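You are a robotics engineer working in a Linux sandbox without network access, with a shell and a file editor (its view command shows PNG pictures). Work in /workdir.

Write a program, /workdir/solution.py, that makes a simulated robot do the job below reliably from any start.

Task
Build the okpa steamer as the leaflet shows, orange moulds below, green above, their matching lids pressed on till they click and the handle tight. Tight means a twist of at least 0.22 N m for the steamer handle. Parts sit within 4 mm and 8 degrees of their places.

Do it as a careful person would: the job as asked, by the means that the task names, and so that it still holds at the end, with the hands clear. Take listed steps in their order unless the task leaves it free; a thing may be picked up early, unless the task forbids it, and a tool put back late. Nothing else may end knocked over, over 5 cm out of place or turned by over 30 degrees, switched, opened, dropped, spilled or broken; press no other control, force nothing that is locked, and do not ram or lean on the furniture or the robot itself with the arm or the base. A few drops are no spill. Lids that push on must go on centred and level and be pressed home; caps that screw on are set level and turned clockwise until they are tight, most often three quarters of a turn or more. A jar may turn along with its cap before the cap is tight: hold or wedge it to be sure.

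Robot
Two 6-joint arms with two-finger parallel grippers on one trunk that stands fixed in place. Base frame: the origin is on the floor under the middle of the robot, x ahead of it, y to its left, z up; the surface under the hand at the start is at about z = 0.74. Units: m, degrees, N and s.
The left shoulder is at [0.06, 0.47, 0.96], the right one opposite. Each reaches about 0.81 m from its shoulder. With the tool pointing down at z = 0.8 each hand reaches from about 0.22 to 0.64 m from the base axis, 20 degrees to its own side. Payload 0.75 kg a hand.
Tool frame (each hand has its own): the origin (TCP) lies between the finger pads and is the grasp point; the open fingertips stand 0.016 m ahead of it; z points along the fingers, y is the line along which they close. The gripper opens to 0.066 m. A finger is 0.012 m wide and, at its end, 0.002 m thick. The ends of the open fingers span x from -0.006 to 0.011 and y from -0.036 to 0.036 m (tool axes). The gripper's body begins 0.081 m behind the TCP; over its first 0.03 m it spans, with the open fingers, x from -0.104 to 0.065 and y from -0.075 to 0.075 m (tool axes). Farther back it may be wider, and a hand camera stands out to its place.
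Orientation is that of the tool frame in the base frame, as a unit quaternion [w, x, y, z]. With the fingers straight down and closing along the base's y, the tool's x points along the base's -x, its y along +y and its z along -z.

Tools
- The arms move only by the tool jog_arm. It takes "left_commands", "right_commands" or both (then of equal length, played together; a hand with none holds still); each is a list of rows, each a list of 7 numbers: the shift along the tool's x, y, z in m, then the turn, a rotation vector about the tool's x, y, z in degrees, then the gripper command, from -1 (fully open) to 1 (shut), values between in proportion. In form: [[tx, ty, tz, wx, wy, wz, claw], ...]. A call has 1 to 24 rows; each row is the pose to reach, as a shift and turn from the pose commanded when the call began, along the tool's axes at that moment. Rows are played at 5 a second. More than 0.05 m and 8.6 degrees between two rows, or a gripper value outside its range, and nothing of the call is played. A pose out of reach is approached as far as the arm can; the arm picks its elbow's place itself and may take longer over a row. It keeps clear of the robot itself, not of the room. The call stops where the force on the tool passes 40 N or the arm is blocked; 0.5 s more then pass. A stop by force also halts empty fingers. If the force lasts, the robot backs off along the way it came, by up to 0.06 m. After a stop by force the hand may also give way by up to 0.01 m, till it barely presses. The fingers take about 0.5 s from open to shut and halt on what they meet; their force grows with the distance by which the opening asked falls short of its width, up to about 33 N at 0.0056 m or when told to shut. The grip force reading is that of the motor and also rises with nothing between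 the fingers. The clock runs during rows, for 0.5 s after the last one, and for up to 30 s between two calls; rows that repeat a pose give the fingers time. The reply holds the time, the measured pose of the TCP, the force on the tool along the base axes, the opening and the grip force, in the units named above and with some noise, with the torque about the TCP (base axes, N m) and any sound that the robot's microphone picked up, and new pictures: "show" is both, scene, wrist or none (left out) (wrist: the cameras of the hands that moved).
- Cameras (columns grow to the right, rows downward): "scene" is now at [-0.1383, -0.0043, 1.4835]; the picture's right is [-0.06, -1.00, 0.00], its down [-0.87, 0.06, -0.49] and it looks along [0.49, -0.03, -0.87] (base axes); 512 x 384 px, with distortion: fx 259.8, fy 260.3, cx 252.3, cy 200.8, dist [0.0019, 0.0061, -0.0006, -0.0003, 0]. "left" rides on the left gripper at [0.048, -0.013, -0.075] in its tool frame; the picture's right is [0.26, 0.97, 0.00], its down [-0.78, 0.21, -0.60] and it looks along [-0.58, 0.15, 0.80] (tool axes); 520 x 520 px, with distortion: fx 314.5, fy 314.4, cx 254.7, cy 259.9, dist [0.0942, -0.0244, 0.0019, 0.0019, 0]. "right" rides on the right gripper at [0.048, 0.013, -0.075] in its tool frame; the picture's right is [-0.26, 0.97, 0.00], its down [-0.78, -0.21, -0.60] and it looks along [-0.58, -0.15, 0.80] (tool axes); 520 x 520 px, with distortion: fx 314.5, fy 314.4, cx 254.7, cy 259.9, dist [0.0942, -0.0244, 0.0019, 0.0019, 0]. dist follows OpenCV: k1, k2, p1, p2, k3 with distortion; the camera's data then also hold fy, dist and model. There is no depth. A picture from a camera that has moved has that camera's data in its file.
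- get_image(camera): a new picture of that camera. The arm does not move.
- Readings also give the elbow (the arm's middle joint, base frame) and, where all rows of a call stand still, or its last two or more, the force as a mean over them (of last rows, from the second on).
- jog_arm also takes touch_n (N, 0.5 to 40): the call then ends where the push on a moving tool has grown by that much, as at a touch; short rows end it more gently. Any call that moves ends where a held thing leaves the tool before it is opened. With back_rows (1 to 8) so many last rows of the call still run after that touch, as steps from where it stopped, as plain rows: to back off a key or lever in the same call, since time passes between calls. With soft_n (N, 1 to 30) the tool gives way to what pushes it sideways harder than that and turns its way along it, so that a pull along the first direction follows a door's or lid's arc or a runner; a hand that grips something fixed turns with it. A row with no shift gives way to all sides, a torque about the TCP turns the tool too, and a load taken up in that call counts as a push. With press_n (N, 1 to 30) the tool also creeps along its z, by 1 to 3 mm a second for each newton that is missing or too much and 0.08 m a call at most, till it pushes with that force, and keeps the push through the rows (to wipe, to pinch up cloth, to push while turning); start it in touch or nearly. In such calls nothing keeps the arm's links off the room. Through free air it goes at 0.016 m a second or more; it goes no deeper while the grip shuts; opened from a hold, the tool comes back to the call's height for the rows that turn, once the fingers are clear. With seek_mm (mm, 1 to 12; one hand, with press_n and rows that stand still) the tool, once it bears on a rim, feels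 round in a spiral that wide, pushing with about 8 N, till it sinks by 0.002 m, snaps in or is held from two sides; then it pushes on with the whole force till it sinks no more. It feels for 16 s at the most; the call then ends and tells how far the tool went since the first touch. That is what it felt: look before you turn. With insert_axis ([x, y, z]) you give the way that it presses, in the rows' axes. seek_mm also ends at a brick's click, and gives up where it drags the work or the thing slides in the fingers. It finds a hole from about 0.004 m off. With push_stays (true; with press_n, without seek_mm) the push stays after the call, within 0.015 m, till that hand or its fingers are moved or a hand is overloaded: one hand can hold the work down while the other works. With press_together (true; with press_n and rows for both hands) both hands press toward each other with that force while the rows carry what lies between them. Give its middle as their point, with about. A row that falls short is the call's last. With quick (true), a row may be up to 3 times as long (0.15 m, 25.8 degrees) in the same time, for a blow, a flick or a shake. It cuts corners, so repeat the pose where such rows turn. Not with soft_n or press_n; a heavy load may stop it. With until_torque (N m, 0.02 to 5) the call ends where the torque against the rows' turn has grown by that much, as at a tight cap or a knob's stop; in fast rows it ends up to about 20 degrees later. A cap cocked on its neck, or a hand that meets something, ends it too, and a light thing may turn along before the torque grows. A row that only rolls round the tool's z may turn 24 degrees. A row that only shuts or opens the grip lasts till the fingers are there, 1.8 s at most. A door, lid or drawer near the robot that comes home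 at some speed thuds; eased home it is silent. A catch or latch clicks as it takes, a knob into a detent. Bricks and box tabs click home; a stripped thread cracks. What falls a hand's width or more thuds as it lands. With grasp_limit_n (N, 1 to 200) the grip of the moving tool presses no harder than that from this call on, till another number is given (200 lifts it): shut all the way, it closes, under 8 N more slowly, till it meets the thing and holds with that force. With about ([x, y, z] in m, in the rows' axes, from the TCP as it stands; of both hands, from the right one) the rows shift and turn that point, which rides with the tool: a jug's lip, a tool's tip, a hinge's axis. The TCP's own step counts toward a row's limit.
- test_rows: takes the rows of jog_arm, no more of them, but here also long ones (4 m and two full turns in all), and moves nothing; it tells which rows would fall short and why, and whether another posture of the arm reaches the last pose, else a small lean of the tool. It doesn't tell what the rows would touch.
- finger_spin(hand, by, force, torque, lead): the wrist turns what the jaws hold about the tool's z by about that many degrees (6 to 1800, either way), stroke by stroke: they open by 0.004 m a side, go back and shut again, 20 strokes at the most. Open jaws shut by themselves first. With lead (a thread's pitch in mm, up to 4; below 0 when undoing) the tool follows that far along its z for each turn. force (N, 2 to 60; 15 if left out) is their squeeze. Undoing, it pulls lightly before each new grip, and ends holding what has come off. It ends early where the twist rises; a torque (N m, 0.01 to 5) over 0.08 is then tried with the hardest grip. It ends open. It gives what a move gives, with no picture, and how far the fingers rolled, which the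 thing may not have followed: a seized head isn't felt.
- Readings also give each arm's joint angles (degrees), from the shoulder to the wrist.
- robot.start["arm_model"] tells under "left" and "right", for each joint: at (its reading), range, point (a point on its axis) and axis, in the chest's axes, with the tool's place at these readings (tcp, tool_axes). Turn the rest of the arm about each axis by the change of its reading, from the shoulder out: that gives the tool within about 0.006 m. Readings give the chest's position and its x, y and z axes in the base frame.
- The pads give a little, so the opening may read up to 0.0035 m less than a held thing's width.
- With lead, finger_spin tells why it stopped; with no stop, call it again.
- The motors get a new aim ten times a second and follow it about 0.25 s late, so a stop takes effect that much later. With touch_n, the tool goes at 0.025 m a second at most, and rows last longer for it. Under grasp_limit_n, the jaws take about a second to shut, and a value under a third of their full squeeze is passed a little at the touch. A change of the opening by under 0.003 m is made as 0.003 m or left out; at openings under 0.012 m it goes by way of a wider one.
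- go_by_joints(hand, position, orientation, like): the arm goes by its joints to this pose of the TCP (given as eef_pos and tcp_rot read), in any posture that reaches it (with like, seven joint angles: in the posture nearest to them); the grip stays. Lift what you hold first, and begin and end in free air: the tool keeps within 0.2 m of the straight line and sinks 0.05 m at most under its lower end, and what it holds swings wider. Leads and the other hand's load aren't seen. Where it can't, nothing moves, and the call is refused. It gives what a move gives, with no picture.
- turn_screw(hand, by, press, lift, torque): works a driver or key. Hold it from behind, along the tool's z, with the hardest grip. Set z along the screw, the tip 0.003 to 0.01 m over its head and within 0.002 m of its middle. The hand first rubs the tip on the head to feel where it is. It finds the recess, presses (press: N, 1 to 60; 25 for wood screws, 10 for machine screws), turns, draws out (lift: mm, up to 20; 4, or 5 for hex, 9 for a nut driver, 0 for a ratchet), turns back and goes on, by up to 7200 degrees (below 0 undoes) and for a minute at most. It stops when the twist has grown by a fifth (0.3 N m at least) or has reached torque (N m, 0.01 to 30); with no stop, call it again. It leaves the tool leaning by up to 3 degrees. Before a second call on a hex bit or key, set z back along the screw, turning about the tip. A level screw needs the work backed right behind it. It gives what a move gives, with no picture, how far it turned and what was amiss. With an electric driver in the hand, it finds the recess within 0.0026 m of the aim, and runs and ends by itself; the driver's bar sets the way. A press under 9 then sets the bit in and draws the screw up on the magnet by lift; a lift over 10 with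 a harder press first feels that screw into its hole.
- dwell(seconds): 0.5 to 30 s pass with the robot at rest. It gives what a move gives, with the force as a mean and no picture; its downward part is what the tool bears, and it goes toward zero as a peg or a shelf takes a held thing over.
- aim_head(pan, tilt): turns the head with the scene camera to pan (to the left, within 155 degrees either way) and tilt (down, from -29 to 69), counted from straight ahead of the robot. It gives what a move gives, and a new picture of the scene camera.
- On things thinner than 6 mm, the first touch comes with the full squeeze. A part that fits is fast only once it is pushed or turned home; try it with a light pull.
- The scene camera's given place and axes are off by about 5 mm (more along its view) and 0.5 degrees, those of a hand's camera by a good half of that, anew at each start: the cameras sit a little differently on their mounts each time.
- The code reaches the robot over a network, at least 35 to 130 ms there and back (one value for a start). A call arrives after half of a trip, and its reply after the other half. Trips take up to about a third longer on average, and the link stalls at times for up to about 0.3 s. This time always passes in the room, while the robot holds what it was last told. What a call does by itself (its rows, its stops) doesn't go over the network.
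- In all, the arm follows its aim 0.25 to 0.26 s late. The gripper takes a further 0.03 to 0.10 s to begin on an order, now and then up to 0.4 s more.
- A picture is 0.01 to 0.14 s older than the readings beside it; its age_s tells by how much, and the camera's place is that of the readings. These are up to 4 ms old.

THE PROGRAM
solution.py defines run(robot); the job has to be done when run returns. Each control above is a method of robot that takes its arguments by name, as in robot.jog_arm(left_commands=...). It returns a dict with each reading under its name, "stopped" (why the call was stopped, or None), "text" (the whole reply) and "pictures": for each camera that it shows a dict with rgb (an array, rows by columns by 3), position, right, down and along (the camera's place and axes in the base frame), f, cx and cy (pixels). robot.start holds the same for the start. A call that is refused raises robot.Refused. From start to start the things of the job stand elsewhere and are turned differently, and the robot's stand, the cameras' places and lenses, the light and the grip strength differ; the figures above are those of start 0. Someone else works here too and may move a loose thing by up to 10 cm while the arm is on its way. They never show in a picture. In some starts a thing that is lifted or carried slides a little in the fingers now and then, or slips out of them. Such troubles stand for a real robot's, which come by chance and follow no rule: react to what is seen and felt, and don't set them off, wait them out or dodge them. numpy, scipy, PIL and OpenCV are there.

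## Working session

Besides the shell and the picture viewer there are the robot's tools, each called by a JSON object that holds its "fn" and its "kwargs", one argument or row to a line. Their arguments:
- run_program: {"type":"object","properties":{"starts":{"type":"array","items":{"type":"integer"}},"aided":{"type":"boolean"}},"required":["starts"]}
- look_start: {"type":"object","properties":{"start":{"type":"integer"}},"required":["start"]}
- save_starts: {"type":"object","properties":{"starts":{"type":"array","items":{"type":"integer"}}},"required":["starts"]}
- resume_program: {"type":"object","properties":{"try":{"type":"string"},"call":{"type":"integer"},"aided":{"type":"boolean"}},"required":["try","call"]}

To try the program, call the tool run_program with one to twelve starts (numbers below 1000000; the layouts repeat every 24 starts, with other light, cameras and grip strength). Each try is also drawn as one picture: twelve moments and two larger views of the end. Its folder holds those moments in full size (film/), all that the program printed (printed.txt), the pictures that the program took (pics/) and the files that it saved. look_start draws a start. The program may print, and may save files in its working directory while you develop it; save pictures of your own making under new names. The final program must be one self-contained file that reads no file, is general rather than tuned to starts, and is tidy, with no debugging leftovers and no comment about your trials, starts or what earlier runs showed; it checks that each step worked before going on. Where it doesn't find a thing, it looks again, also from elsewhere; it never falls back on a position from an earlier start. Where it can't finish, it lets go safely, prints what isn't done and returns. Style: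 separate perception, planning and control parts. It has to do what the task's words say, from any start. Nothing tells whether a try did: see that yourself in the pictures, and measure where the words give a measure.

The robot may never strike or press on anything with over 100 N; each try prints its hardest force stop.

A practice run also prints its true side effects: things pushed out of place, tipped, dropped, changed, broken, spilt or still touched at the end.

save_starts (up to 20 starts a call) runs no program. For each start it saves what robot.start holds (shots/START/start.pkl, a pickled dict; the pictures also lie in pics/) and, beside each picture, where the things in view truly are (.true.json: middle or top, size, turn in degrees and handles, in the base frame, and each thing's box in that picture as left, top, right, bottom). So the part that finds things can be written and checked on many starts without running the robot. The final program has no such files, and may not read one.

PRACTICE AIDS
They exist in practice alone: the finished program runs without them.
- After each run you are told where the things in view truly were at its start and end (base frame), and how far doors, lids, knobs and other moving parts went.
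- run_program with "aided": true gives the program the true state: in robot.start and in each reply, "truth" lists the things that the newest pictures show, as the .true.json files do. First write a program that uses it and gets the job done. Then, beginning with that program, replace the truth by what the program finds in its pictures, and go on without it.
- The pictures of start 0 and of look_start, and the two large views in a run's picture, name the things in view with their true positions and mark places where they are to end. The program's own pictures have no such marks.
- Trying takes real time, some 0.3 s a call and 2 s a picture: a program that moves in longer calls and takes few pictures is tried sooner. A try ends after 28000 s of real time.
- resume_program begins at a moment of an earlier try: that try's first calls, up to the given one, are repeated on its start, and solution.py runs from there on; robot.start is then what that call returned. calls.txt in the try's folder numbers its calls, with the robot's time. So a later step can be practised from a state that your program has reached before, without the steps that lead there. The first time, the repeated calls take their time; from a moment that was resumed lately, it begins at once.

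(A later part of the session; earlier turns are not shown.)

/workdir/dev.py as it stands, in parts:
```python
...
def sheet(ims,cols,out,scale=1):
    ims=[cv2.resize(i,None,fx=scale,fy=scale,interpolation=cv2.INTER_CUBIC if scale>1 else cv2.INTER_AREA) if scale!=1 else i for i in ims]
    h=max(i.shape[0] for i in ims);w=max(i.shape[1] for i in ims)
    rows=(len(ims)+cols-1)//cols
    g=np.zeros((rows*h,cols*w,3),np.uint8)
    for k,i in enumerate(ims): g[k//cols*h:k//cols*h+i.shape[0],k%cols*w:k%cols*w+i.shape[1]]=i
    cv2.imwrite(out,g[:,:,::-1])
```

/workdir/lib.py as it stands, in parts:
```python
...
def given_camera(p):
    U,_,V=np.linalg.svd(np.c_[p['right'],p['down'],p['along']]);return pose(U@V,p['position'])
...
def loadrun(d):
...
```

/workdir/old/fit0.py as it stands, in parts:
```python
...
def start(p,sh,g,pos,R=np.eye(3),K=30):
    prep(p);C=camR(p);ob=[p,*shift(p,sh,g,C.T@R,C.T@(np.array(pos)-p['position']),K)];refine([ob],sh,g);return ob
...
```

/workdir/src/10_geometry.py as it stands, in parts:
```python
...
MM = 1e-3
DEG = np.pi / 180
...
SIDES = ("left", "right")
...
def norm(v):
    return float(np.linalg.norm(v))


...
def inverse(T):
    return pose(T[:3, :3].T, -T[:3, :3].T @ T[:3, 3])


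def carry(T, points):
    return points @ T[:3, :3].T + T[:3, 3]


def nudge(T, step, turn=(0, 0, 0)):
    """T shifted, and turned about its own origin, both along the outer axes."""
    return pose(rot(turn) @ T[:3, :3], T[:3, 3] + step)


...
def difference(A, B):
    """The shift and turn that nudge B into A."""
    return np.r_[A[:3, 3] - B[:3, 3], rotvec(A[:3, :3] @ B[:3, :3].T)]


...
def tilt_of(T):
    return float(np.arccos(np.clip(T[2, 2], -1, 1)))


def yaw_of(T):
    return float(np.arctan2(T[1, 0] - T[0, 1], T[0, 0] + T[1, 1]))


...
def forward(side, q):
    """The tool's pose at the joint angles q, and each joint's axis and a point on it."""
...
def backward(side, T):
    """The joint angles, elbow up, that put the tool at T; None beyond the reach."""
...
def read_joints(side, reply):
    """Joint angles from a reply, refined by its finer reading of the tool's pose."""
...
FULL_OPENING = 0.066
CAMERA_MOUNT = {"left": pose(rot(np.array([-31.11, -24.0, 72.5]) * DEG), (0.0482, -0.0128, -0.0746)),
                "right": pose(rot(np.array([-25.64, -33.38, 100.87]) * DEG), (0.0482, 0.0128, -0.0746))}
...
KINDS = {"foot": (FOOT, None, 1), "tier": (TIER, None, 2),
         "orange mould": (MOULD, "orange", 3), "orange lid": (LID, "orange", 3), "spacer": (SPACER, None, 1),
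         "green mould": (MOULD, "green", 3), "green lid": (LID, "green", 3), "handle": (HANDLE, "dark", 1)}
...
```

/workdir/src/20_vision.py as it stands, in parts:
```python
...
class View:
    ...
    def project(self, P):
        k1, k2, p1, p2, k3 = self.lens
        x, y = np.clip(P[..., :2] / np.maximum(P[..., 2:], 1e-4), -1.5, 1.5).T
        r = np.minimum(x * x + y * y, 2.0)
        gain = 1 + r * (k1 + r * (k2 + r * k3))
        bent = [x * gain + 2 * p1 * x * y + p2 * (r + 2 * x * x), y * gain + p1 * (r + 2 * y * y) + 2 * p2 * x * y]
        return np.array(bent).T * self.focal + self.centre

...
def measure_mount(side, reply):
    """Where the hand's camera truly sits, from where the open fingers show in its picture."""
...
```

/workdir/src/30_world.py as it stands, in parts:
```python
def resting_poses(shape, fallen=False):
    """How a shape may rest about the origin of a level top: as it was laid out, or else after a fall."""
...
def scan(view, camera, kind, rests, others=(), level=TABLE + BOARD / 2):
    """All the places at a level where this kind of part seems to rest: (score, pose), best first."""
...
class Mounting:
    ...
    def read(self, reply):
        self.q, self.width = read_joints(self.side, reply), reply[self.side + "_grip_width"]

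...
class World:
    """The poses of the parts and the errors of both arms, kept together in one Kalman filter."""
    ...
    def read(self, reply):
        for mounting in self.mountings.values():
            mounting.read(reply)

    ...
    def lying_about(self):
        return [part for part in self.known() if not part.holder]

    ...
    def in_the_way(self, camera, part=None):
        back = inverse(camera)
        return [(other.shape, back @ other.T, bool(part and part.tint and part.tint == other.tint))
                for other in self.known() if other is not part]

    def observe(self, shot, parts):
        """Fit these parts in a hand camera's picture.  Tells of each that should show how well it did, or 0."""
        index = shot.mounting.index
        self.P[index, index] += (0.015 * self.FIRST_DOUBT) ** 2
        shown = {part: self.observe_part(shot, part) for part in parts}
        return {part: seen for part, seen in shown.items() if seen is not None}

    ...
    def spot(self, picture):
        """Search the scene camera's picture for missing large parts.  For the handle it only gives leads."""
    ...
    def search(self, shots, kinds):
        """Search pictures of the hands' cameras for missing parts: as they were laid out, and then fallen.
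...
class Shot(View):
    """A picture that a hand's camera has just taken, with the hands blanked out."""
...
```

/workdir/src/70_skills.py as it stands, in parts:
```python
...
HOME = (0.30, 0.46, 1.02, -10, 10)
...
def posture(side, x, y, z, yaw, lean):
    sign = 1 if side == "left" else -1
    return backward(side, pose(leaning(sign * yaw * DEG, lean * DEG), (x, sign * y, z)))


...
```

View /workdir/runs/032_start292/film.png

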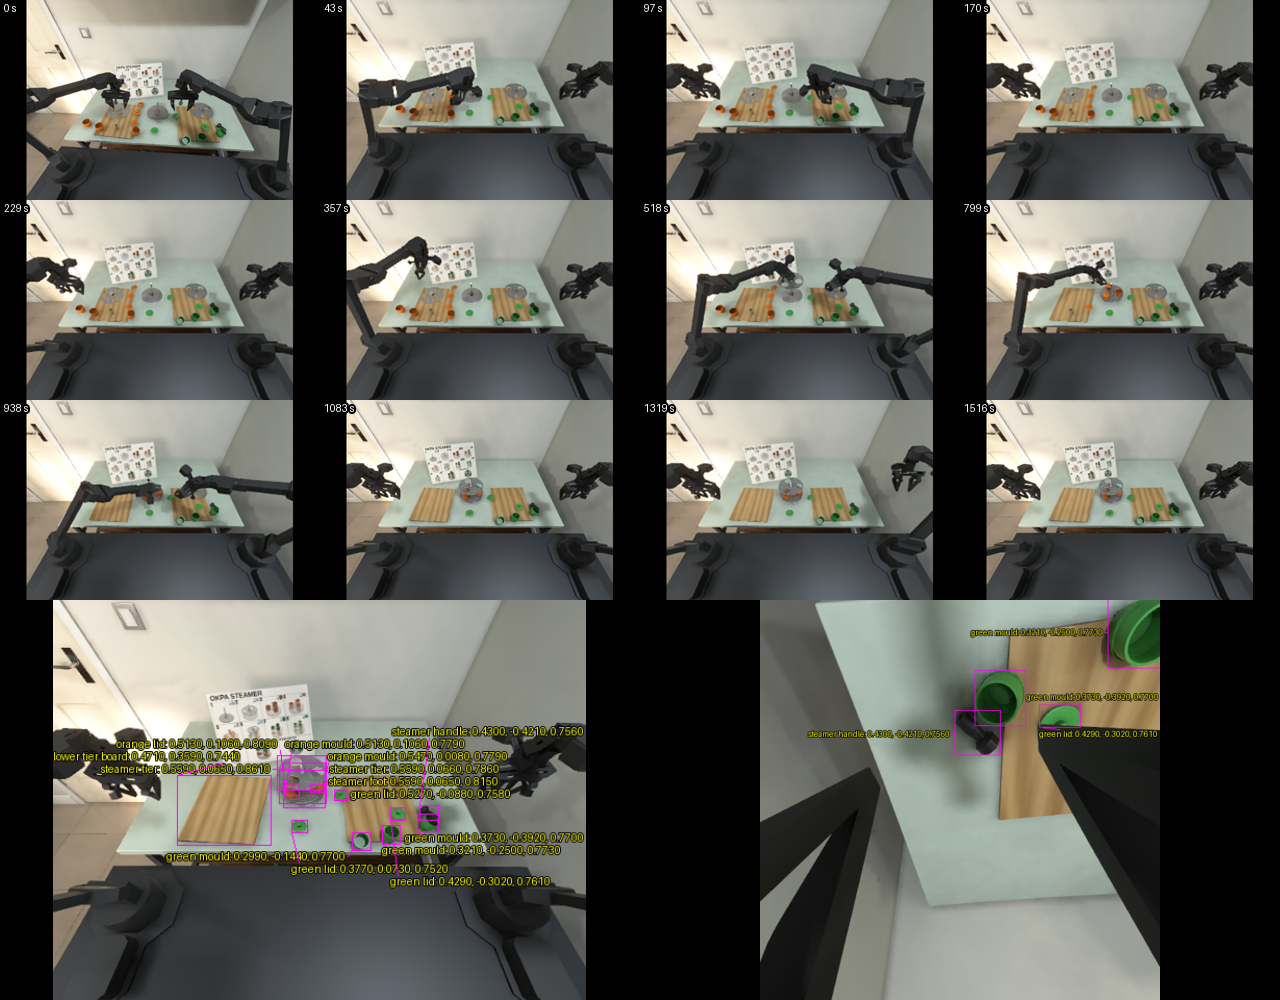

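```bash
cd /workdir; ls runs/032_start292 runs/032_start292/pics | head -20; ls runs/032_start292/pics | wc -l; head -5 runs/032_start292/calls.txt | cut -c1-250; sed -n 270,330p runs/032_start292/calls.txt | cut -c1-140; cat devwrap.py | head -80
```

```text
runs/032_start292:
calls.txt
film
film.png
pics
printed.txt
solution.py

runs/032_start292/pics:
000_left.json
000_left.png
000_right.json
000_right.png
000_scene.json
000_scene.png
003_scene.json
003_scene.png
007_left.json
007_left.png
010_left.json
416
1 1.6 s go_by_joints
2 3.7 s go_by_joints
3 4.8 s aim_head
4 16.1 s jog_arm
5 17.6 s jog_arm
270 740.3 s jog_arm
271 741.7 s jog_arm
272 743.0 s jog_arm
273 744.2 s jog_arm
274 746.0 s jog_arm
275 748.4 s jog_arm
276 750.6 s jog_arm
277 755.2 s jog_arm
278 756.0 s jog_arm
279 758.2 s jog_arm
280 759.8 s jog_arm
281 760.9 s jog_arm
282 762.7 s jog_arm
283 763.4 s jog_arm
284 766.9 s jog_arm
285 767.6 s jog_arm
286 769.9 s jog_arm
287 771.5 s jog_arm
288 772.6 s jog_arm
289 773.8 s jog_arm
290 774.7 s jog_arm
291 775.5 s jog_arm
292 778.4 s jog_arm
293 779.5 s jog_arm
294 780.7 s jog_arm
295 781.9 s jog_arm
296 783.2 s jog_arm
297 784.5 s jog_arm
298 785.2 s jog_arm
299 786.2 s jog_arm
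300 788.5 s jog_arm
301 789.5 s jog_arm
302 797.1 s jog_arm
303 798.9 s jog_arm
304 804.3 s jog_arm
305 805.0 s jog_arm
306 805.8 s jog_arm
307 808.1 s jog_arm
308 809.4 s jog_arm
309 810.6 s jog_arm
310 812.4 s jog_arm
311 813.1 s jog_arm
312 819.5 s jog_arm
313 824.9 s jog_arm
314 826.6 s jog_arm
315 832.0 s jog_arm
316 832.8 s jog_arm
317 835.5 s jog_arm
318 837.0 s jog_arm
319 838.2 s jog_arm
320 838.9 s jog_arm
321 841.7 s jog_arm
322 842.9 s jog_arm
323 844.1 s jog_arm
324 845.3 s jog_arm
325 846.5 s jog_arm
326 847.8 s jog_arm
327 848.6 s jog_arm
328 849.8 s jog_arm
329 851.0 s jog_arm
330 853.4 s jog_arm

# ---- development only: log every call ----
import pickle as _pk, time as _tm, traceback as _tb
class _Log:
    def __init__(s, robot):
        s._r=robot; s.Refused=robot.Refused; s.start=robot.start; s.log=[('start',{},s._slim(robot.start))]; s.notes=[]
    def _slim(s,r):
        if not isinstance(r,dict): return r
        r=dict(r)
        if r.get('pictures'): r['pictures']={k:{a:b for a,b in p.items() if a!='rgb'} for k,p in r['pictures'].items()}
        return r
    def __getattr__(s,name):
        f=getattr(s._r,name)
        def call(**kw):
            try: r=f(**kw)
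            except s.Refused as e:
                s.log.append((name,kw,'refused: '+str(e))); raise
            s.log.append((name,kw,s._slim(r))); return r
        return call
_L=None
def note(*a):
    if a[0]!='cand': _L.notes.append((len(_L.log)-1,)+a)
def say(*a):
    with open('say.txt','a') as f: print('#%d'%(len(_L.log)-1),*a,file=f)
_main=globals().get('experiment') or run
def run(robot):
    global _L
    np.set_printoptions(precision=2,suppress=True,linewidth=200)
    _L=_Log(robot);t=_tm.time();c=_tm.process_time()
    try: _main(_L)
    except Exception as e: say(_tb.format_exc()[-1500:]);print('EXC',repr(e))
    finally:
        _pk.dump((_L.log,_L.notes),open('log.pkl','wb'));print('calls',len(_L.log),'real %.0f cpu %.0f'%(_tm.time()-t,_tm.process_time()-c),'MB',__import__('resource').getrusage(0).ru_maxrss//1024)
def mm(d): return np.round(np.r_[d[:3]/MM,d[3:]/DEG],1)
def extra(r):
    keys=('time_s','left','right','chest','head')
    return [l for l in r['text'].split('\n') if l and not l.startswith(keys)]+([r['stopped']] if r['stopped'] else [])
def dump_state(h):
    w=h.world
    return dict(P=w.P.astype(np.float32),parts=[(p.local,p.holder and p.holder.side,p.confirmed,p.built) for p in w.parts],bearers=[p.bearer and w.parts.index(p.bearer) for p in w.parts],
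        mounts={s:(m.offsets,m.base,m.camera,m.frame) for s,m in w.mountings.items()},
        arms={s:(a.heading.copy(),a.trim.copy(),a.opening,a.aimed.copy(),a.aim_known) for s,a in h.arms.items()})
def load_state(h,st):
    w=h.world;P=st['P'].astype(float);w.P=(P+P.T)/2+np.eye(len(P))*1e-11
    for p,(T,s,c,b) in zip(w.parts,st['parts']): p.local,p.holder,p.confirmed,p.built=T,s and w.mountings[s],c,b
    for p,b in zip(w.parts,st.get('bearers',[])): p.bearer=None if b is None else w.parts[b]
    for p in w.built():
        if p.shape is LID: p.bearer.lid=p
    for s,m in w.mountings.items(): m.offsets,m.base,m.camera,m.frame=st['mounts'][s]
    for s,a in h.arms.items(): a.heading,a.trim,a.opening,a.aimed,a.aim_known=st['arms'][s]
def resumed(robot):
    import base64,zlib
    job=Job(robot);load_state(job.hands,_pk.loads(zlib.decompress(base64.b64decode(STATE))));return job
```

```bash
cd /workdir && cat > sheet.py <<'E'
import sys,glob,cv2,numpy as np,json
run,a,b=sys.argv[1],int(sys.argv[2]),int(sys.argv[3]);W=int(sys.argv[4]) if len(sys.argv)>4 else 260
fs=[f for f in sorted(glob.glob(f'runs/{run}/pics/*.png')) if a<=int(f.split('/')[-1].split('_')[0])<=b]
ims=[]
for f in fs:
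    im=cv2.resize(cv2.imread(f),(W,W),interpolation=cv2.INTER_AREA);cv2.putText(im,f.split('/')[-1][:-4],(3,15),0,.5,(0,0,255),2);ims.append(im)
n=1560//W
while len(ims)%n: ims.append(np.zeros((W,W,3),np.uint8))
cv2.imwrite('/tmp/s.png',np.vstack([np.hstack(ims[i:i+n]) for i in range(0,len(ims),n)]));print(len(fs))
E
ls runs/032_start292/pics/*.png | xargs -n1 basename | tr '\n' ' ' | sed 's/.png//g; s/_left/L/g; s/_right/R/g; s/_scene/S/g'; echo; cat runs/032_start292/pics/007_left.json; awk '$1>=375 && $1<=440' runs/032_start292/calls.txt | tr '\n' ';' | sed 's/jog_arm//g'
```

```text
000L 000R 000S 003S 007L 010L 012L 015L 018L 020L 023L 025L 028L 037R 040R 042R 045R 048R 050R 053R 055R 058R 066L 068L 071L 074S 077L 080L 082L 085L 087L 089L 092L 094L 097L 104R 107R 109R 111R 114R 116R 118R 120R 123R 129L 131L 134L 137S 140L 142L 144L 147L 149L 151L 153L 156L 158L 165R 167R 169R 171R 173R 176R 178R 180R 182R 190L 195L 201L 201R 205L 205R 215L 215R 219L 224L 227L 227R 230L 230R 241L 241R 247R 252R 255L 255R 258L 258R 269L 269R 272L 277L 282L 282R 285L 285R 295L 295R 298L 304L 306L 306R 309L 309R 319L 319R 321L 327L 329L 329R 335L 335R 345L 345R 351L 356L 361L 361R 365L 365R 377L 377R 381L 384L 387R 390R 393L 398L 402L 402R 408L 408R 419L 419R 422R 427R 435L 435R 440L 440R 443L 443R 453L 453R 460L 462L 464L 466L 472S 475L 477L 479L 481L 483L 485L 487L 489L 491L 498R 500R 502R 504R 506R 508R 510R 512R 514R 520R 522R 524R 526S 529L 531L 533L 535L 537L 539L 541L 543L 545L 551R 554R 556R 558R 560R 562R 564R 566R 568R 572S 575L 577L 579L 581L 583L 585L 587L 589L 591L 597R 599R 602R 604R 606R 608R 610R 612R 614R 
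{"position": [0.392, 0.5406, 1.0888], "right": [0.0384, 0.9906, 0.1309], "down": [0.9904, -0.0552, 0.1267], "along": [0.1327, 0.1248, -0.9833], "f": 314.5, "cx": 254.7, "cy": 259.9, "fy": 314.4, "dist": [0.0942, -0.0244, 0.0019, 0.0019, 0], "model": "radial", "age_s": 0.049}375 965.4 s ;376 967.0 s ;377 968.6 s ;378 970.4 s ;379 971.2 s ;380 977.5 s ;381 982.9 s ;382 984.2 s ;383 990.1 s ;384 994.9 s ;385 999.5 s ;386 1000.2 s ;387 1002.0 s ;388 1003.7 s ;389 1005.1 s ;390 1006.6 s ;391 1007.4 s ;392 1009.3 s ;393 1010.2 s ;394 1011.0 s ;395 1013.3 s ;396 1014.5 s ;397 1016.6 s ;398 1017.8 s ;399 1019.0 s ;400 1019.7 s ;401 1020.5 s ;402 1021.6 s ;403 1024.2 s ;404 1025.1 s ;405 1032.2 s ;406 1037.6 s ;407 1038.6 s ;408 1043.9 s ;409 1044.9 s ;410 1045.6 s ;411 1049.8 s ;412 1050.6 s ;413 1054.4 s ;414 1055.1 s ;415 1059.1 s ;416 1059.8 s ;417 1065.5 s ;418 1067.8 s ;419 1073.3 s ;420 1078.6 s ;421 1081.6 s ;422 1082.6 s aim_head;423 1092.2 s ;424 1093.5 s ;425 1094.3 s ;426 1098.3 s ;427 1099.0 s ;428 1101.9 s ;429 1102.7 s ;430 1106.2 s ;431 1107.0 s ;432 1111.3 s ;433 1112.1 s ;434 1114.8 s ;435 1115.5 s ;436 1119.8 s ;437 1120.5 s ;438 1124.1 s ;439 1124.8 s ;440 1129.9 s ;
```

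```bash
cd /workdir && python sheet.py 032_start292 419 466 390
```

```text
16
```

View /tmp/s.png

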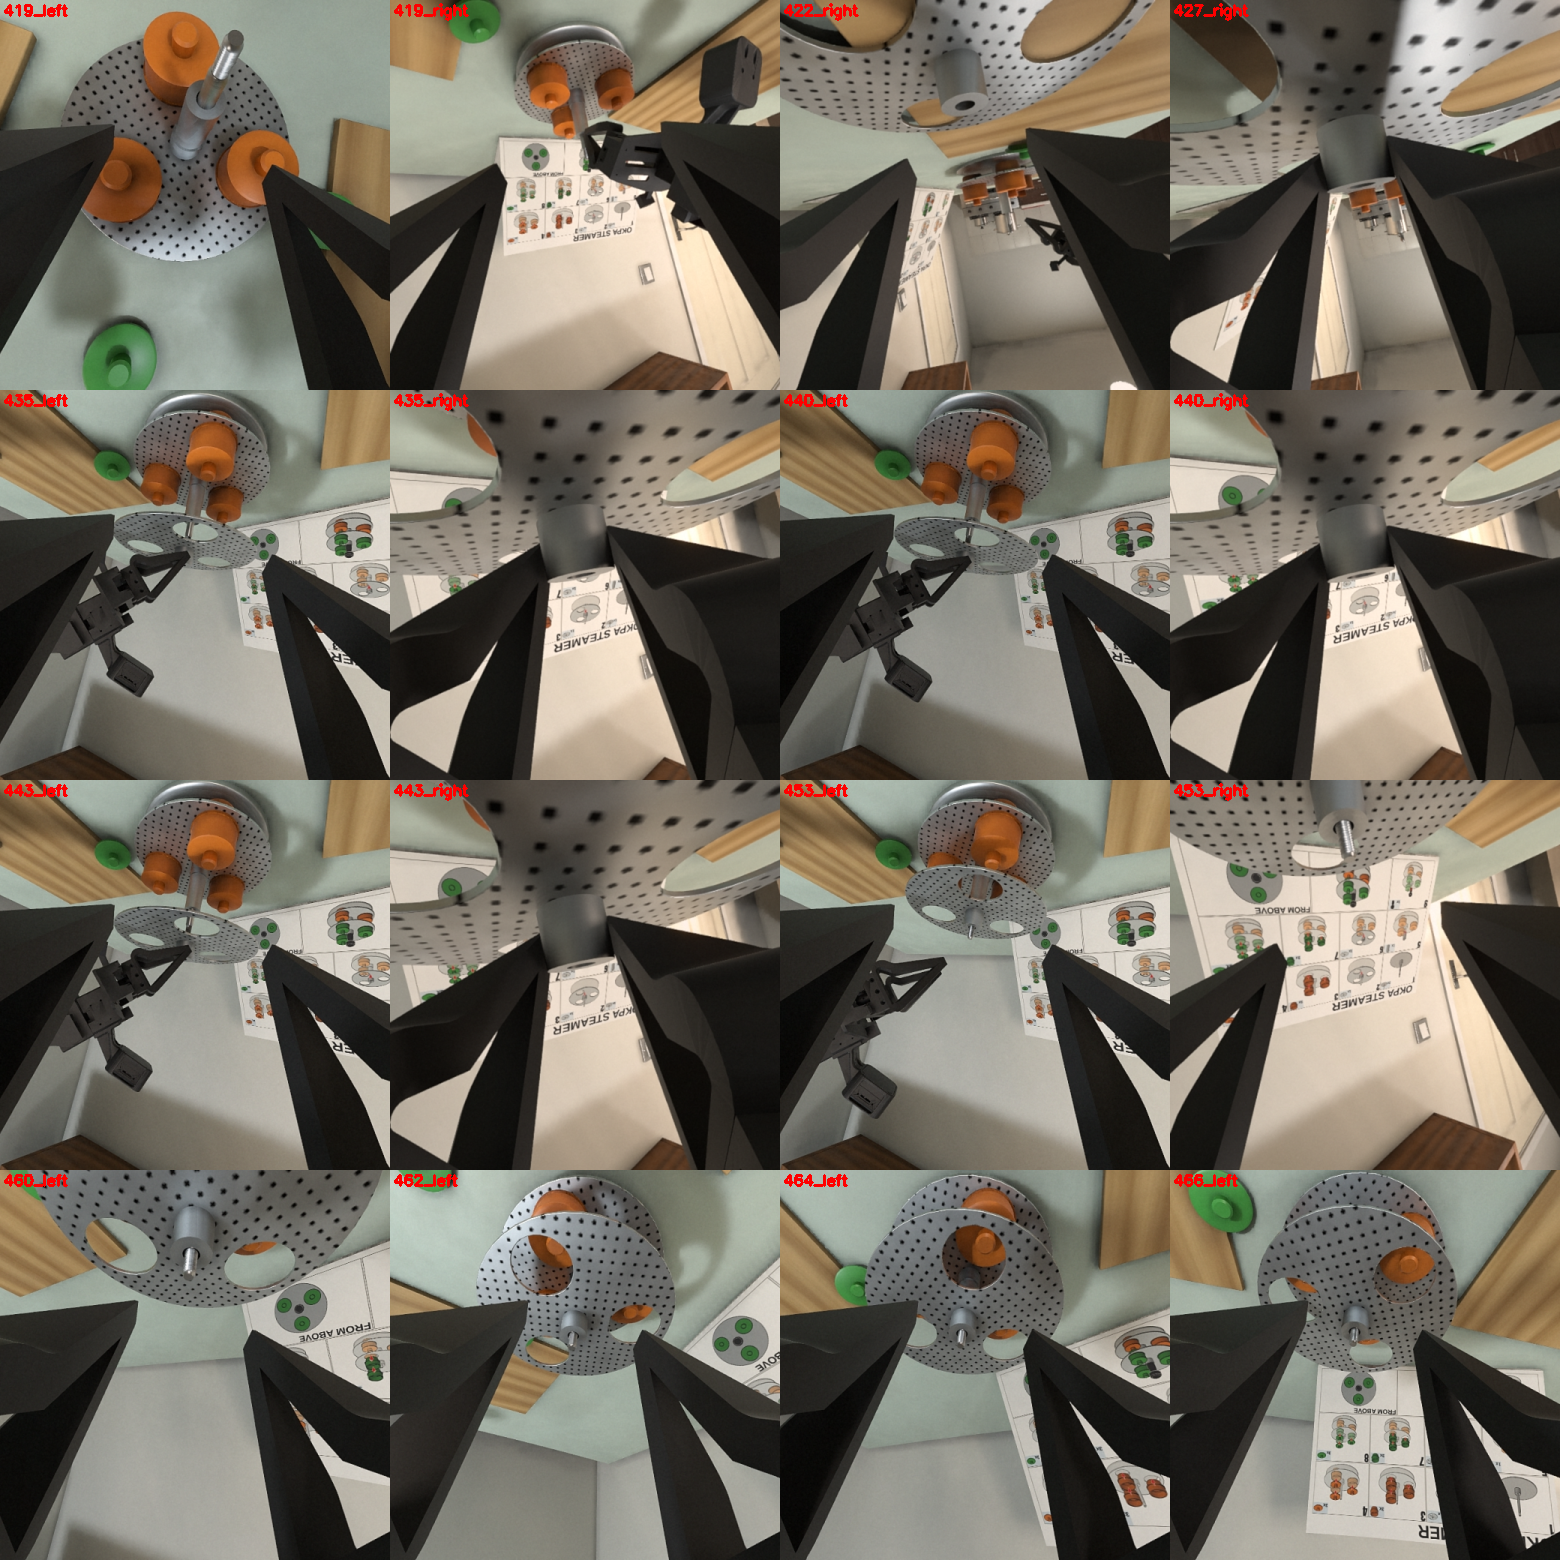

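```bash
cd /workdir && ls runs/032_start311/pics/*.png | xargs -n1 basename | tr '\n' ' ' | sed 's/.png//g; s/_left/L/g; s/_right/R/g; s/_scene/S/g'; echo; for d in runs/032_*; do echo $d $(grep -c aim_head $d/calls.txt) $(grep aim_head $d/calls.txt | cut -d' ' -f1 | tr '\n' ' '); done; cat lib.py
```

```text
000L 000R 000S 003S 007L 010L 012L 015L 018L 020L 023L 025L 028L 037R 040R 042R 045R 048R 050R 053R 055R 058R 067R 070R 072R 077R 080R 082R 086R 088R 090R 095R 097R 099R 103S 106L 108L 111L 113L 115L 117L 120L 122L 124L 131R 134R 136R 138R 140R 142R 145R 147R 149R 154S 157L 159L 161L 164L 166L 168L 170L 172L 175L 181R 184R 186R 188R 190R 192R 194R 197R 199R 207R 212R 216S 221R 223R 230R 233L 238L 247L 247R 249L 249R 261L 261R 263L 269L 271L 271R 274L 274R 285L 285R 290R 298R 301L 301R 304L 304R 314L 314R 317L 322L 327L 327R 331L 331R 342L 342R 345L 351L 353L 353R 359L 359R 371L 371R 373L 380L 384L 384R 390L 390R 402L 402R 406L 411L 416L 416R 420L 420R 431L 431R 434L 437L 439R 442R 446L 453L 457L 457R 459L 459R 470L 470R 473R 478R 484L 484R 487L 487R 490L 490R 501L 501R 504R 509R 512L 512R 515L 515R 526L 526R 528R 533R 538L 538R 541L 541R 551L 551R 557S 560L 562L 564L 566L 568L 570L 572L 574L 576L 582R 585R 587R 589R 591R 593R 595R 597R 599R 603S 606L 608L 610L 612L 614L 616L 618L 620L 622L 628R 630R 632R 635R 637R 639R 641R 643R 645R 649S 652L 654L 656L 658L 660L 662L 664L 666L 668L 674R 676R 678R 680R 682R 685R 687R 689R 691R 
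runs/032_start290 2 3 65
runs/032_start292 6 3 55 107 422 474 519
runs/032_start295 1 3
runs/032_start297 1 3
runs/032_start302 1 3
runs/032_start303 1 3
runs/032_start304 1 3
runs/032_start306 1 3
runs/032_start307 2 3 136
runs/032_start308 2 3 66
runs/032_start309 2 3 229
runs/032_start311 7 3 79 124 181 507 552 597
"""dev: load src/*.py as one namespace"""
import glob,pickle,json,time,sys
for _f in sorted(glob.glob('/workdir/src/[0-9]*.py')): exec(compile(open(_f).read(),_f,'exec'))
from dev import sheet,loadpic
def note(*a): pass
def say(*a): pass
np.set_printoptions(precision=2,suppress=True,linewidth=220)
def draw(view,items,im=None,k=1,gamma=.7,mask=True):
    if im is None:
        im=(255*np.clip(view.rgb/255.,0,1)**gamma).astype(np.uint8)
        if mask: im[view.free==0]=im[view.free==0]*[.8,.8,1]+[0,0,0]
        if mask: im[cv2.morphologyEx(view.free,cv2.MORPH_GRADIENT,np.ones((2,2)))>0]=(0,200,255)
        im=cv2.resize(im,None,fx=k,fy=k,interpolation=cv2.INTER_CUBIC)
    for shape,T,*col in items:
        X,u,n,o,_=view.outline(shape,T,(),4/k+1)
        for v in (u+.5)*k-.5: cv2.circle(im,(int(v[0]*16),int(v[1]*16)),14,col[0] if col else (255,0,255),-1,cv2.LINE_AA,4)
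    return im
KN={'steamer foot':'foot','steamer tier':'tier','spacer tube':'spacer'}
def truth_parts(T):
    out=[]
    for t in T:
        k=KN.get(t['name'],t['name'])
        if k in KINDS: out.append((k,pose(rot_z((t['yaw']+90)*DEG),np.array(t['centre'])-KINDS[k][0].middle),t['tilt']))
    return out
def given_camera(p):
    U,_,V=np.linalg.svd(np.c_[p['right'],p['down'],p['along']]);return pose(U@V,p['position'])
import os
def loadrun(d):
    d=glob.glob(f'/workdir/runs/{d}*')[0] if not os.path.isdir(d) else d
    log,notes=pickle.load(open(d+'/log.pkl','rb'))
    files={c:sorted(glob.glob(f'{d}/pics/*_{c}.png'),key=lambda f:int(os.path.basename(f).split('_')[0])) for c in('left','right','scene')}
    for name,kw,r in log:
        if isinstance(r,dict):
            for c,p in (r.get('pictures') or {}).items():
                p['file']=files[c].pop(0) if files[c] else None
    if any(files.values()): print('loadrun: left over',{c:len(f) for c,f in files.items()})
    return log,notes
def full(r):
    for p in (r.get('pictures') or {}).values():
        if 'rgb' not in p: p['rgb']=cv2.imread(p['file'])[:,:,::-1].copy()
    return r
class Fake:
    """kinematic stand-in: old pictures, perfect joints"""
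    class Refused(Exception): pass
    def __init__(s,start,scene):
        s.start=start;s.scene=scene;s.T={h:forward(h,read_joints(h,start))[0] for h in SIDES};s.n=0;s.q={h:read_joints(h,start) for h in SIDES}
    def play(s,h,T):
        c=backward(h,T);sag,band=Servo(h).slack(s.q[h]);s.q[h]=np.clip(s.q[h],c+sag-band,c+sag+band)
    def rep(s,pics={}):
        r=dict(s.start);r['pictures']=pics
        for h in SIDES:
            s.play(h,s.T[h]);q=s.q[h];T=forward(h,q)[0];x,y,z,w=Rotation.from_matrix(T[:3,:3]).as_quat()
            r[h+'_eef_pos']=T[:3,3];r[h+'_tcp_rot']=[w,x,y,z];q=q/DEG*([-1,1,1,-1,1,-1] if h=='left' else 1);r[h+'_joint angles']=np.insert(q,2,0)
        return r
    def go_by_joints(s,hand,position,orientation,like=None):
        w,x,y,z=orientation;s.T[hand]=pose(Rotation.from_quat([x,y,z,w]).as_matrix(),position);return s.rep()
    def aim_head(s,**k): return s.rep({'scene':s.scene})
    def jog_arm(s,show='none',**k):
        for h in SIDES:
            if h+'_commands' in k:
                for r in np.array(k[h+'_commands']): s.play(h,s.T[h]@pose(rot(r[3:6]*DEG),r[:3]))
                r=np.array(k[h+'_commands'][-1]);s.T[h]=s.T[h]@pose(rot(r[3:6]*DEG),r[:3]);s.n+=len(k[h+'_commands'])
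        return s.rep(s.start['pictures'] if show!='none' else {})
def all_truth(log):
    for name,kw,r in log:
        if isinstance(r,dict) and r.get('truth') and name=='aim_head': return truth_parts(r['truth'])
def commands(log):
    """per call: commanded pose of each arm (dead reckoning)"""
    C={s:None for s in SIDES};out=[]
    for n,k,r in log:
        if isinstance(r,dict):
            if n=='go_by_joints':
                w,x,y,z=k['orientation'];C[k['hand']]=pose(Rotation.from_quat([x,y,z,w]).as_matrix(),k['position'])
            if n=='jog_arm':
                for s in SIDES:
                    if s+'_commands' in k and C[s] is not None:
                        row=np.array(k[s+'_commands'][-1]);C[s]=C[s]@pose(rot(row[3:6]*DEG),row[:3])
                        if r['stopped']: C[s]=None
        out.append(dict(C))
    return out
def world_at(log,notes,i):
    """world as noted after the look at call i, and that look's shots"""
    n=[n for n in notes if n[0]<=i and n[1]=='look'][-1];w=World()
    for p in w.parts:
        if p.index[0] in n[2]: w.put(p,n[2][p.index[0]][1],spread(.0015,2*DEG));p.confirmed=True
    for s,m in w.mountings.items(): m.offsets,m.base,m.camera,m.frame=n[3][s]
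    w.P[:36,:36]*=.002
    r=full(log[i][2]);w.read(r)
    return w,[Shot(w,s,p) for s,p in r['pictures'].items() if s!='scene'],[p for p in w.parts if p.index[0] in n[4]]
def show(run,idx,out='tmp/a.png',cols=4,scale=1,every=False):
    log,notes=loadrun(run);ims=[]
    for i in idx:
        w,shots,parts=world_at(log,notes,i)
        for sh in shots:
            im=draw(sh,[],mask=True)
            for p in (w.known() if every else parts):
                T=inverse(sh.camera)@p.T
                if T[2,3]<.01: continue
                X,u,n,o,_=sh.outline(p.shape,T,w.in_the_way(sh.camera,p),6)
                for v in u: cv2.circle(im,(int(v[0]*16),int(v[1]*16)),14,(255,0,255),-1,cv2.LINE_AA,4)
            cv2.putText(im,'%d %s'%(i,sh.mounting.side),(4,20),0,.7,(255,0,0),2);ims.append(im)
    sheet(ims,min(cols,len(ims)),out,scale)
def state_at(log,notes,i):
    """full world as after the last look at or before call i"""
    n=[n for n in notes if n[0]<=i and n[1]=='state'][-1];st=n[2];w=World();w.P=st['P'].astype(float)+np.eye(len(w.P))*1e-11
    for p,(T,s,c,b),be in zip(w.parts,st['parts'],st['bearers']): p.local,p.holder,p.confirmed,p.built,p.bearer=T,s and w.mountings[s],c,b,None if be is None else w.parts[be]
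    for s,m in w.mountings.items(): m.offsets,m.base,m.camera,m.frame=st['mounts'][s]
    for p in w.built():
        if p.shape is LID: p.bearer.lid=p
    w.read(log[n[0]][2]);return w
```

```bash
cd /workdir && export OMP_NUM_THREADS=1 OPENBLAS_NUM_THREADS=1 && cat > t40.py <<'E'
from lib import *
for run in ['031_start264','031_start265']:
  log,notes=loadrun(run)
  for s in SIDES:
    k=0
    for n,kw,r in log:
        if isinstance(r,dict) and s in (r.get('pictures') or {}) and s+'_eef_pos' in r:
            T=forward(s,read_joints(s,r))[0]@CAMERA_MOUNT[s];G=given_camera(r['pictures'][s])
            d=difference(G,T);k+=1
            if k%25==1: print(run,s,'base',np.r_[d[:3]/MM,d[3:]/DEG],'cam',np.r_[d[:3]@T[:3,:3]/MM,d[3:]@T[:3,:3]/DEG])
E
python t40.py
```

```text
031_start264 left base [-0.41  1.21  0.43 -0.1  -0.08  0.13] cam [ 1.28  0.16 -0.38 -0.05 -0.02 -0.17]
031_start264 left base [-0.14  0.88  0.53 -0.01 -0.02  0.04] cam [ 0.15  0.81 -0.64  0.02 -0.02 -0.03]
031_start264 left base [-0.43  1.19  0.35 -0.19 -0.06  0.14] cam [ 0.58  0.19 -1.16 -0.19  0.08 -0.13]
031_start264 left base [-0.26  1.17  0.32 -0.14 -0.08  0.06] cam [ 0.67  0.21 -1.02 -0.16  0.02 -0.07]
031_start264 right base [ 0.26 -1.6  -0.64 -0.06 -0.11  0.1 ] cam [-1.48  0.15  0.92 -0.12  0.03 -0.09]
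031_start264 right base [ 0.31 -1.43 -0.79 -0.1  -0.11  0.06] cam [-1.49 -0.59 -0.46 -0.02  0.04 -0.15]
031_start264 right base [ 0.36 -1.22 -0.8  -0.05 -0.09  0.01] cam [-1.18 -0.08  0.93 -0.09 -0.01 -0.04]
031_start264 right base [ 0.27 -1.43 -0.78 -0.   -0.1   0.06] cam [-1.38 -0.83 -0.36 -0.06  0.03 -0.09]
031_start264 right base [ 0.27 -1.61 -0.7  -0.07 -0.1   0.06] cam [-1.34  0.21  1.14 -0.12  0.04 -0.06]
031_start265 left base [ 0.59  0.48  0.22 -0.01 -0.02  0.16] cam [ 0.32  0.69  0.23 -0.01  0.08 -0.14]
031_start265 left base [ 0.83  0.86  0.58 -0.09  0.    0.2 ] cam [ 1.03  0.85 -0.07 -0.01  0.04 -0.22]
031_start265 left base [ 0.62  1.12  0.12 -0.09  0.09  0.18] cam [ 0.92  0.16 -0.89 -0.09  0.14 -0.14]
031_start265 left base [ 0.62  0.68  0.23 -0.1   0.    0.12] cam [ 0.91  0.27 -0.1  -0.06  0.03 -0.14]
031_start265 left base [ 0.83  0.71  0.24 -0.13  0.06  0.15] cam [ 0.82 -0.05 -0.76 -0.14  0.08 -0.12]
031_start265 right base [-1.   -0.87 -0.77 -0.03 -0.01  0.06] cam [-1.07 -1.07  0.2  -0.02  0.02 -0.06]
031_start265 right base [-1.37 -1.26 -0.87  0.02 -0.01  0.09] cam [-0.18 -1.24 -1.63 -0.01  0.09 -0.01]
031_start265 right base [-1.4  -0.91 -0.72 -0.11  0.04  0.06] cam [-0.7   1.56  0.62 -0.13  0.01 -0.05]
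031_start265 right base [-1.14 -1.02 -0.89 -0.01  0.    0.08] cam [-0.16 -1.19 -1.31  0.02  0.07 -0.03]
```

{"fn": "save_starts", "kwargs": {
  "starts": [292,311]
}}

```text
shots/292: start.pkl, pics/000_scene.true.json, pics/000_right.true.json, pics/000_left.true.json
shots/311: start.pkl, pics/000_scene.true.json, pics/000_right.true.json, pics/000_left.true.json
```

```bash
cd /workdir && export OMP_NUM_THREADS=1 OPENBLAS_NUM_THREADS=1 && cat > picrun.py <<'E'
"""dev: replay perception from the pictures of a run without log"""
from lib import *
class PicRun:
    def __init__(s,run):
        s.d=glob.glob(f'/workdir/runs/{run}*')[0];n=s.d.split('start')[1]
        s.start=pickle.load(open(f'/workdir/shots/{n}/start.pkl','rb'))
        s.w=World();s.w.read(s.start);s.off={}
        for h,m in s.w.mountings.items():
            m.camera=measure_mount(h,s.start)
            s.off[h]=difference(given_camera(s.start['pictures'][h]),forward(h,m.q)[0]@CAMERA_MOUNT[h])
        s.files=sorted((int(os.path.basename(f).split('_')[0]),os.path.basename(f)[:-4].split('_')[1],f) for f in glob.glob(s.d+'/pics/*.png'))
    def pic(s,i,h):
        f=[f for j,c,f in s.files if j==i and c==h][0];p=json.load(open(f[:-3]+'json'));p['rgb']=cv2.imread(f)[:,:,::-1].copy();return p
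    def q(s,i,h):
        G=given_camera(s.pic(i,h));return backward(h,nudge(G,-s.off[h][:3],-s.off[h][3:])@inverse(CAMERA_MOUNT[h]))
    def sides(s,i): return [c for j,c,f in s.files if j==i and c!='scene']
    def idx(s,a,b): return sorted({j for j,c,f in s.files if a<=j<=b and c!='scene'})
    def shots(s,i,width={},home=True):
        for h,m in s.w.mountings.items():
            if h in s.sides(i): m.q=s.q(i,h);m.width=width.get(h,FULL_OPENING)
            elif home: m.q=posture(h,*HOME);m.width=FULL_OPENING
        return [Shot(s.w,h,s.pic(i,h)) for h in s.sides(i)]
    def views(s,a,b):
        out=[]
        for i in s.idx(a,b):
            for sh in s.shots(i): sh.shown=s.w.observe(sh,s.w.lying_about());sh.i=i;out.append(sh)
        return out
    def state(s):
        for p in s.w.parts: print(' ',p.kind,None if not p.known else (np.round(p.middle,3),'tilt %.1f yaw %.1f'%(tilt_of(p.T)/DEG,yaw_of(p.T)/DEG)))
E
cat > t41.py <<'E'
from picrun import *
R=PicRun(sys.argv[1]);w=R.w
print(w.spot(R.pic(3,'scene')))
shots=R.views(4,int(sys.argv[2]))
print(w.search(shots,KINDS));R.state()
for sh in shots: sh.mounting=sh.mounting
pickle.dump((w,shots),open('/tmp/w_%s.pkl'%sys.argv[1][-3:],'wb'))
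E
(python t41.py 032_start311 58 > /tmp/a311 2>&1 &) ; python t41.py 032_start292 58; sleep 8; cat /tmp/a311
```

```text
[('handle', array([0.24, 0.52, 0.76]))]
[]
  foot (array([0.56, 0.06, 0.82]), 'tilt 0.2 yaw -0.2')
  tier (array([0.56, 0.39, 0.76]), 'tilt 0.1 yaw 89.4')
  tier (array([ 0.6 , -0.32,  0.76]), 'tilt 0.4 yaw 65.8')
  orange mould (array([0.4 , 0.58, 0.77]), 'tilt 0.5 yaw -3.9')
  orange mould (array([0.36, 0.47, 0.77]), 'tilt 0.5 yaw 0.4')
  orange mould (array([0.34, 0.2 , 0.77]), 'tilt 13.0 yaw 0.6')
  orange lid (array([0.54, 0.23, 0.76]), 'tilt 0.1 yaw -2.7')
  orange lid (array([0.65, 0.22, 0.76]), 'tilt 14.0 yaw -2.3')
  orange lid (array([0.43, 0.23, 0.76]), 'tilt 1.3 yaw 0.2')
  spacer (array([0.37, 0.34, 0.77]), 'tilt 2.2 yaw -0.3')
  green mould (array([ 0.32, -0.25,  0.77]), 'tilt 0.6 yaw 16.6')
  green mould (array([ 0.29, -0.15,  0.77]), 'tilt 21.6 yaw -3.1')
  green mould (array([ 0.37, -0.4 ,  0.78]), 'tilt 11.8 yaw 8.3')
  green lid (array([0.38, 0.07, 0.75]), 'tilt 1.0 yaw -5.7')
  green lid (array([ 0.43, -0.31,  0.76]), 'tilt 1.0 yaw -1.1')
  green lid (array([ 0.53, -0.09,  0.76]), 'tilt 20.3 yaw -4.1')
  handle None
[('handle', array([ 0.64, -0.05,  0.76])), ('handle', array([ 0.61, -0.05,  0.78]))]
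[('green mould', array([ 0.39, -0.51,  0.77])), ('green mould', array([ 0.39, -0.18,  0.77])), ('green mould', array([ 0.37, -0.06,  0.76]))]
  foot (array([0.52, 0.04, 0.82]), 'tilt 0.3 yaw -0.3')
  tier (array([0.56, 0.4 , 0.76]), 'tilt 0.6 yaw 2.5')
  tier (array([ 0.58, -0.38,  0.76]), 'tilt 0.5 yaw 111.8')
  orange mould (array([0.35, 0.07, 0.76]), 'tilt 0.3 yaw -19.9')
  orange mould (array([0.35, 0.18, 0.77]), 'tilt 0.3 yaw -1.3')
  orange mould (array([0.31, 0.42, 0.77]), 'tilt 20.4 yaw -7.0')
  orange lid (array([0.65, 0.23, 0.76]), 'tilt 0.9 yaw 0.6')
  orange lid (array([0.53, 0.2 , 0.76]), 'tilt 0.2 yaw 1.2')
  orange lid (array([0.41, 0.42, 0.76]), 'tilt 0.3 yaw 1.8')
  spacer (array([0.42, 0.32, 0.77]), 'tilt 2.0 yaw -0.3')
  green mould (array([ 0.38, -0.51,  0.76]), 'tilt 0.7 yaw 11.3')
  green mould (array([ 0.39, -0.19,  0.77]), 'tilt 2.2 yaw -1.8')
  green mould None
  green lid (array([ 0.36, -0.05,  0.75]), 'tilt 1.5 yaw 0.9')
  green lid (array([ 0.75, -0.22,  0.75]), 'tilt 0.5 yaw -11.0')
  green lid (array([ 0.57, -0.13,  0.76]), 'tilt 23.1 yaw 3.3')
  handle (array([ 0.65, -0.05,  0.76]), 'tilt 82.6 yaw 15.7')
```

```bash
cd /workdir && export OMP_NUM_THREADS=1 OPENBLAS_NUM_THREADS=1 && cat > t42.py <<'E'
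from picrun import *
w,shots=pickle.load(open('/tmp/w_%s.pkl'%sys.argv[1],'rb'));pt=np.array(eval(sys.argv[2]));kind=sys.argv[3];ims=[]
shape=KINDS[kind][0]
for sh in shots:
    P=carry(inverse(sh.camera),pt)
    if P[2]>0 and np.abs(P[:2]).max()<.9*P[2]:
        u=sh.project(P).astype(int);im=cv2.copyMakeBorder(np.where(sh.free[...,None]>0,sh.pixels,sh.pixels//2+np.uint8([0,0,100])),150,150,150,150,0)
        c=cv2.resize(im[u[1]+70:u[1]+230,u[0]+70:u[0]+230],(380,380),interpolation=cv2.INTER_CUBIC);cv2.putText(c,str(sh.i),(3,20),0,.7,(255,0,0),2);ims.append(c)
        res=[(round(s,2),np.round(carry(T,shape.middle),3),int(tilt_of(T)/DEG)) for s,T in scan(sh,sh.camera,kind,resting_poses(shape),w.in_the_way(sh.camera))]
        print(sh.i,'%.2f'%norm(P),[r for r in res if norm(r[1]-pt)<.04],len(res),[r[0] for r in res])
sheet(ims,4,'/tmp/s.png',1)
E
python t42.py 311 '[0.311,-0.317,0.77]' 'green mould'
```

```text
25 0.60 [] 5 [np.float64(0.29), np.float64(0.27), np.float64(0.26), np.float64(0.23), np.float64(0.16)]
42 0.34 [(np.float64(0.29), array([ 0.29, -0.32,  0.77]), 10), (np.float64(0.19), array([ 0.32, -0.33,  0.77]), 3)] 6 [np.float64(0.63), np.float64(0.29), np.float64(0.25), np.float64(0.24), np.float64(0.21), np.float64(0.19)]
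45 0.35 [(np.float64(0.28), array([ 0.32, -0.32,  0.77]), 3)] 3 [np.float64(0.7), np.float64(0.28), np.float64(0.25)]
48 0.34 [(np.float64(0.21), array([ 0.32, -0.3 ,  0.77]), 3)] 7 [np.float64(0.75), np.float64(0.42), np.float64(0.29), np.float64(0.24), np.float64(0.24), np.float64(0.22), np.float64(0.21)]
53 0.36 [(np.float64(0.28), array([ 0.31, -0.3 ,  0.77]), 4)] 4 [np.float64(0.81), np.float64(0.41), np.float64(0.28), np.float64(0.11)]
```

View /tmp/s.png

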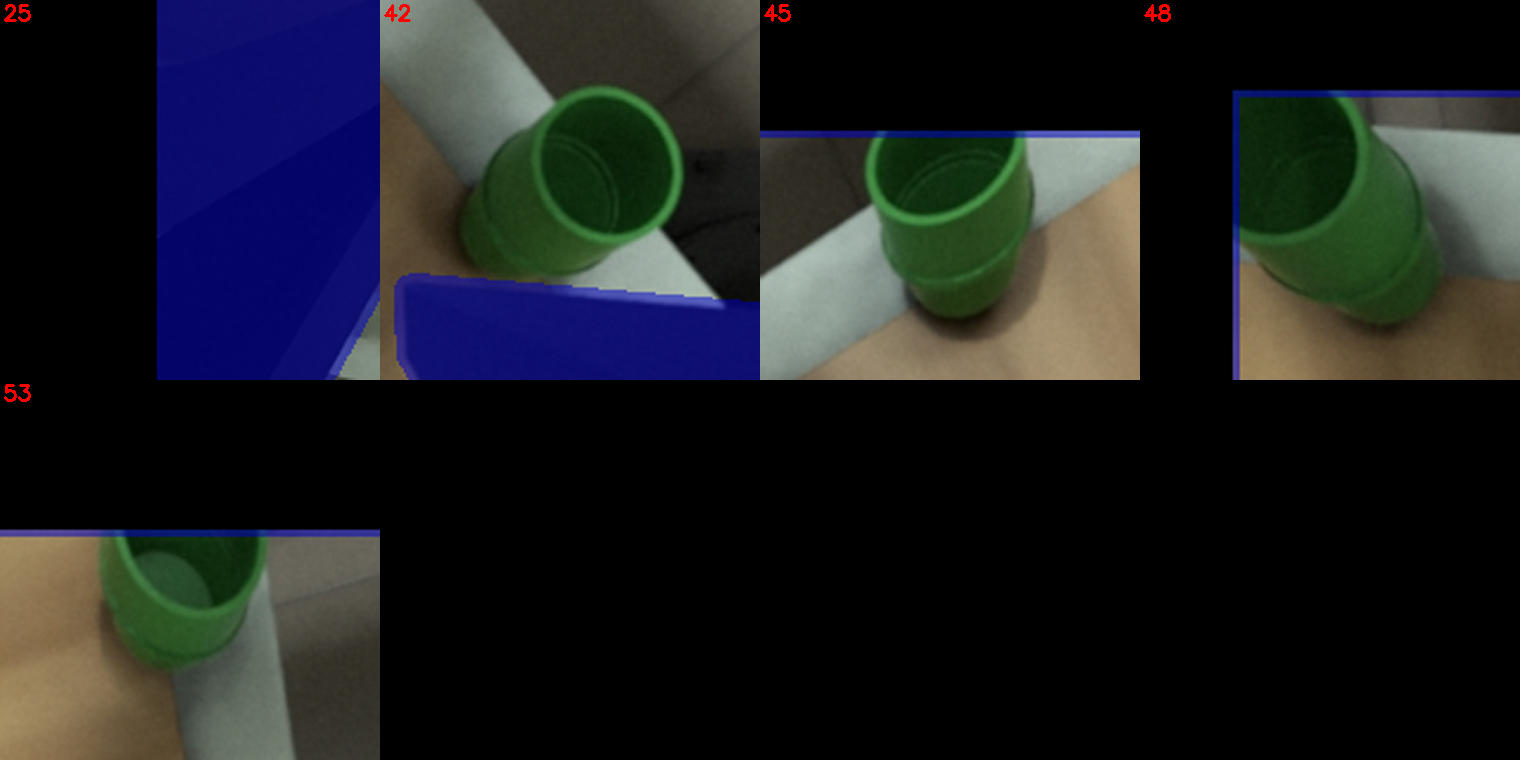

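```bash
cd /workdir && export OMP_NUM_THREADS=1 OPENBLAS_NUM_THREADS=1 && sed -i 's/round(s,2),np/round(float(s),2),np/' t42.py && python t42.py 292 '[0.43,-0.426,0.756]' 'handle'
```

```text
25 0.71 [] 10 [0.31, 0.3, 0.29, 0.28, 0.24, 0.22, 0.21, 0.2, 0.19, 0.16]
37 0.35 [] 9 [0.23, 0.23, 0.21, 0.2, 0.19, 0.19, 0.18, 0.17, 0.17]
40 0.35 [] 10 [0.26, 0.25, 0.25, 0.24, 0.22, 0.21, 0.2, 0.19, 0.19, 0.15]
42 0.34 [(0.29, array([ 0.43, -0.46,  0.76]), 86), (0.2, array([ 0.43, -0.42,  0.76]), 80)] 10 [0.46, 0.31, 0.29, 0.28, 0.28, 0.22, 0.2, 0.2, 0.19, 0.15]
45 0.33 [(0.38, array([ 0.44, -0.41,  0.77]), 0), (0.25, array([ 0.41, -0.44,  0.76]), 78), (0.23, array([ 0.42, -0.39,  0.76]), 82), (0.22, array([ 0.43, -0.43,  0.76]), 82)] 10 [0.41, 0.38, 0.29, 0.25, 0.24, 0.23, 0.23, 0.23, 0.22, 0.17]
48 0.41 [(0.36, array([ 0.44, -0.42,  0.76]), 80), (0.31, array([ 0.46, -0.41,  0.76]), 81)] 7 [0.36, 0.31, 0.26, 0.26, 0.26, 0.24, 0.22]
50 0.40 [] 7 [0.32, 0.26, 0.25, 0.23, 0.22, 0.21, 0.15]
53 0.45 [(0.25, array([ 0.45, -0.42,  0.76]), 80)] 10 [0.3, 0.28, 0.25, 0.24, 0.23, 0.2, 0.2, 0.2, 0.18, 0.17]
```

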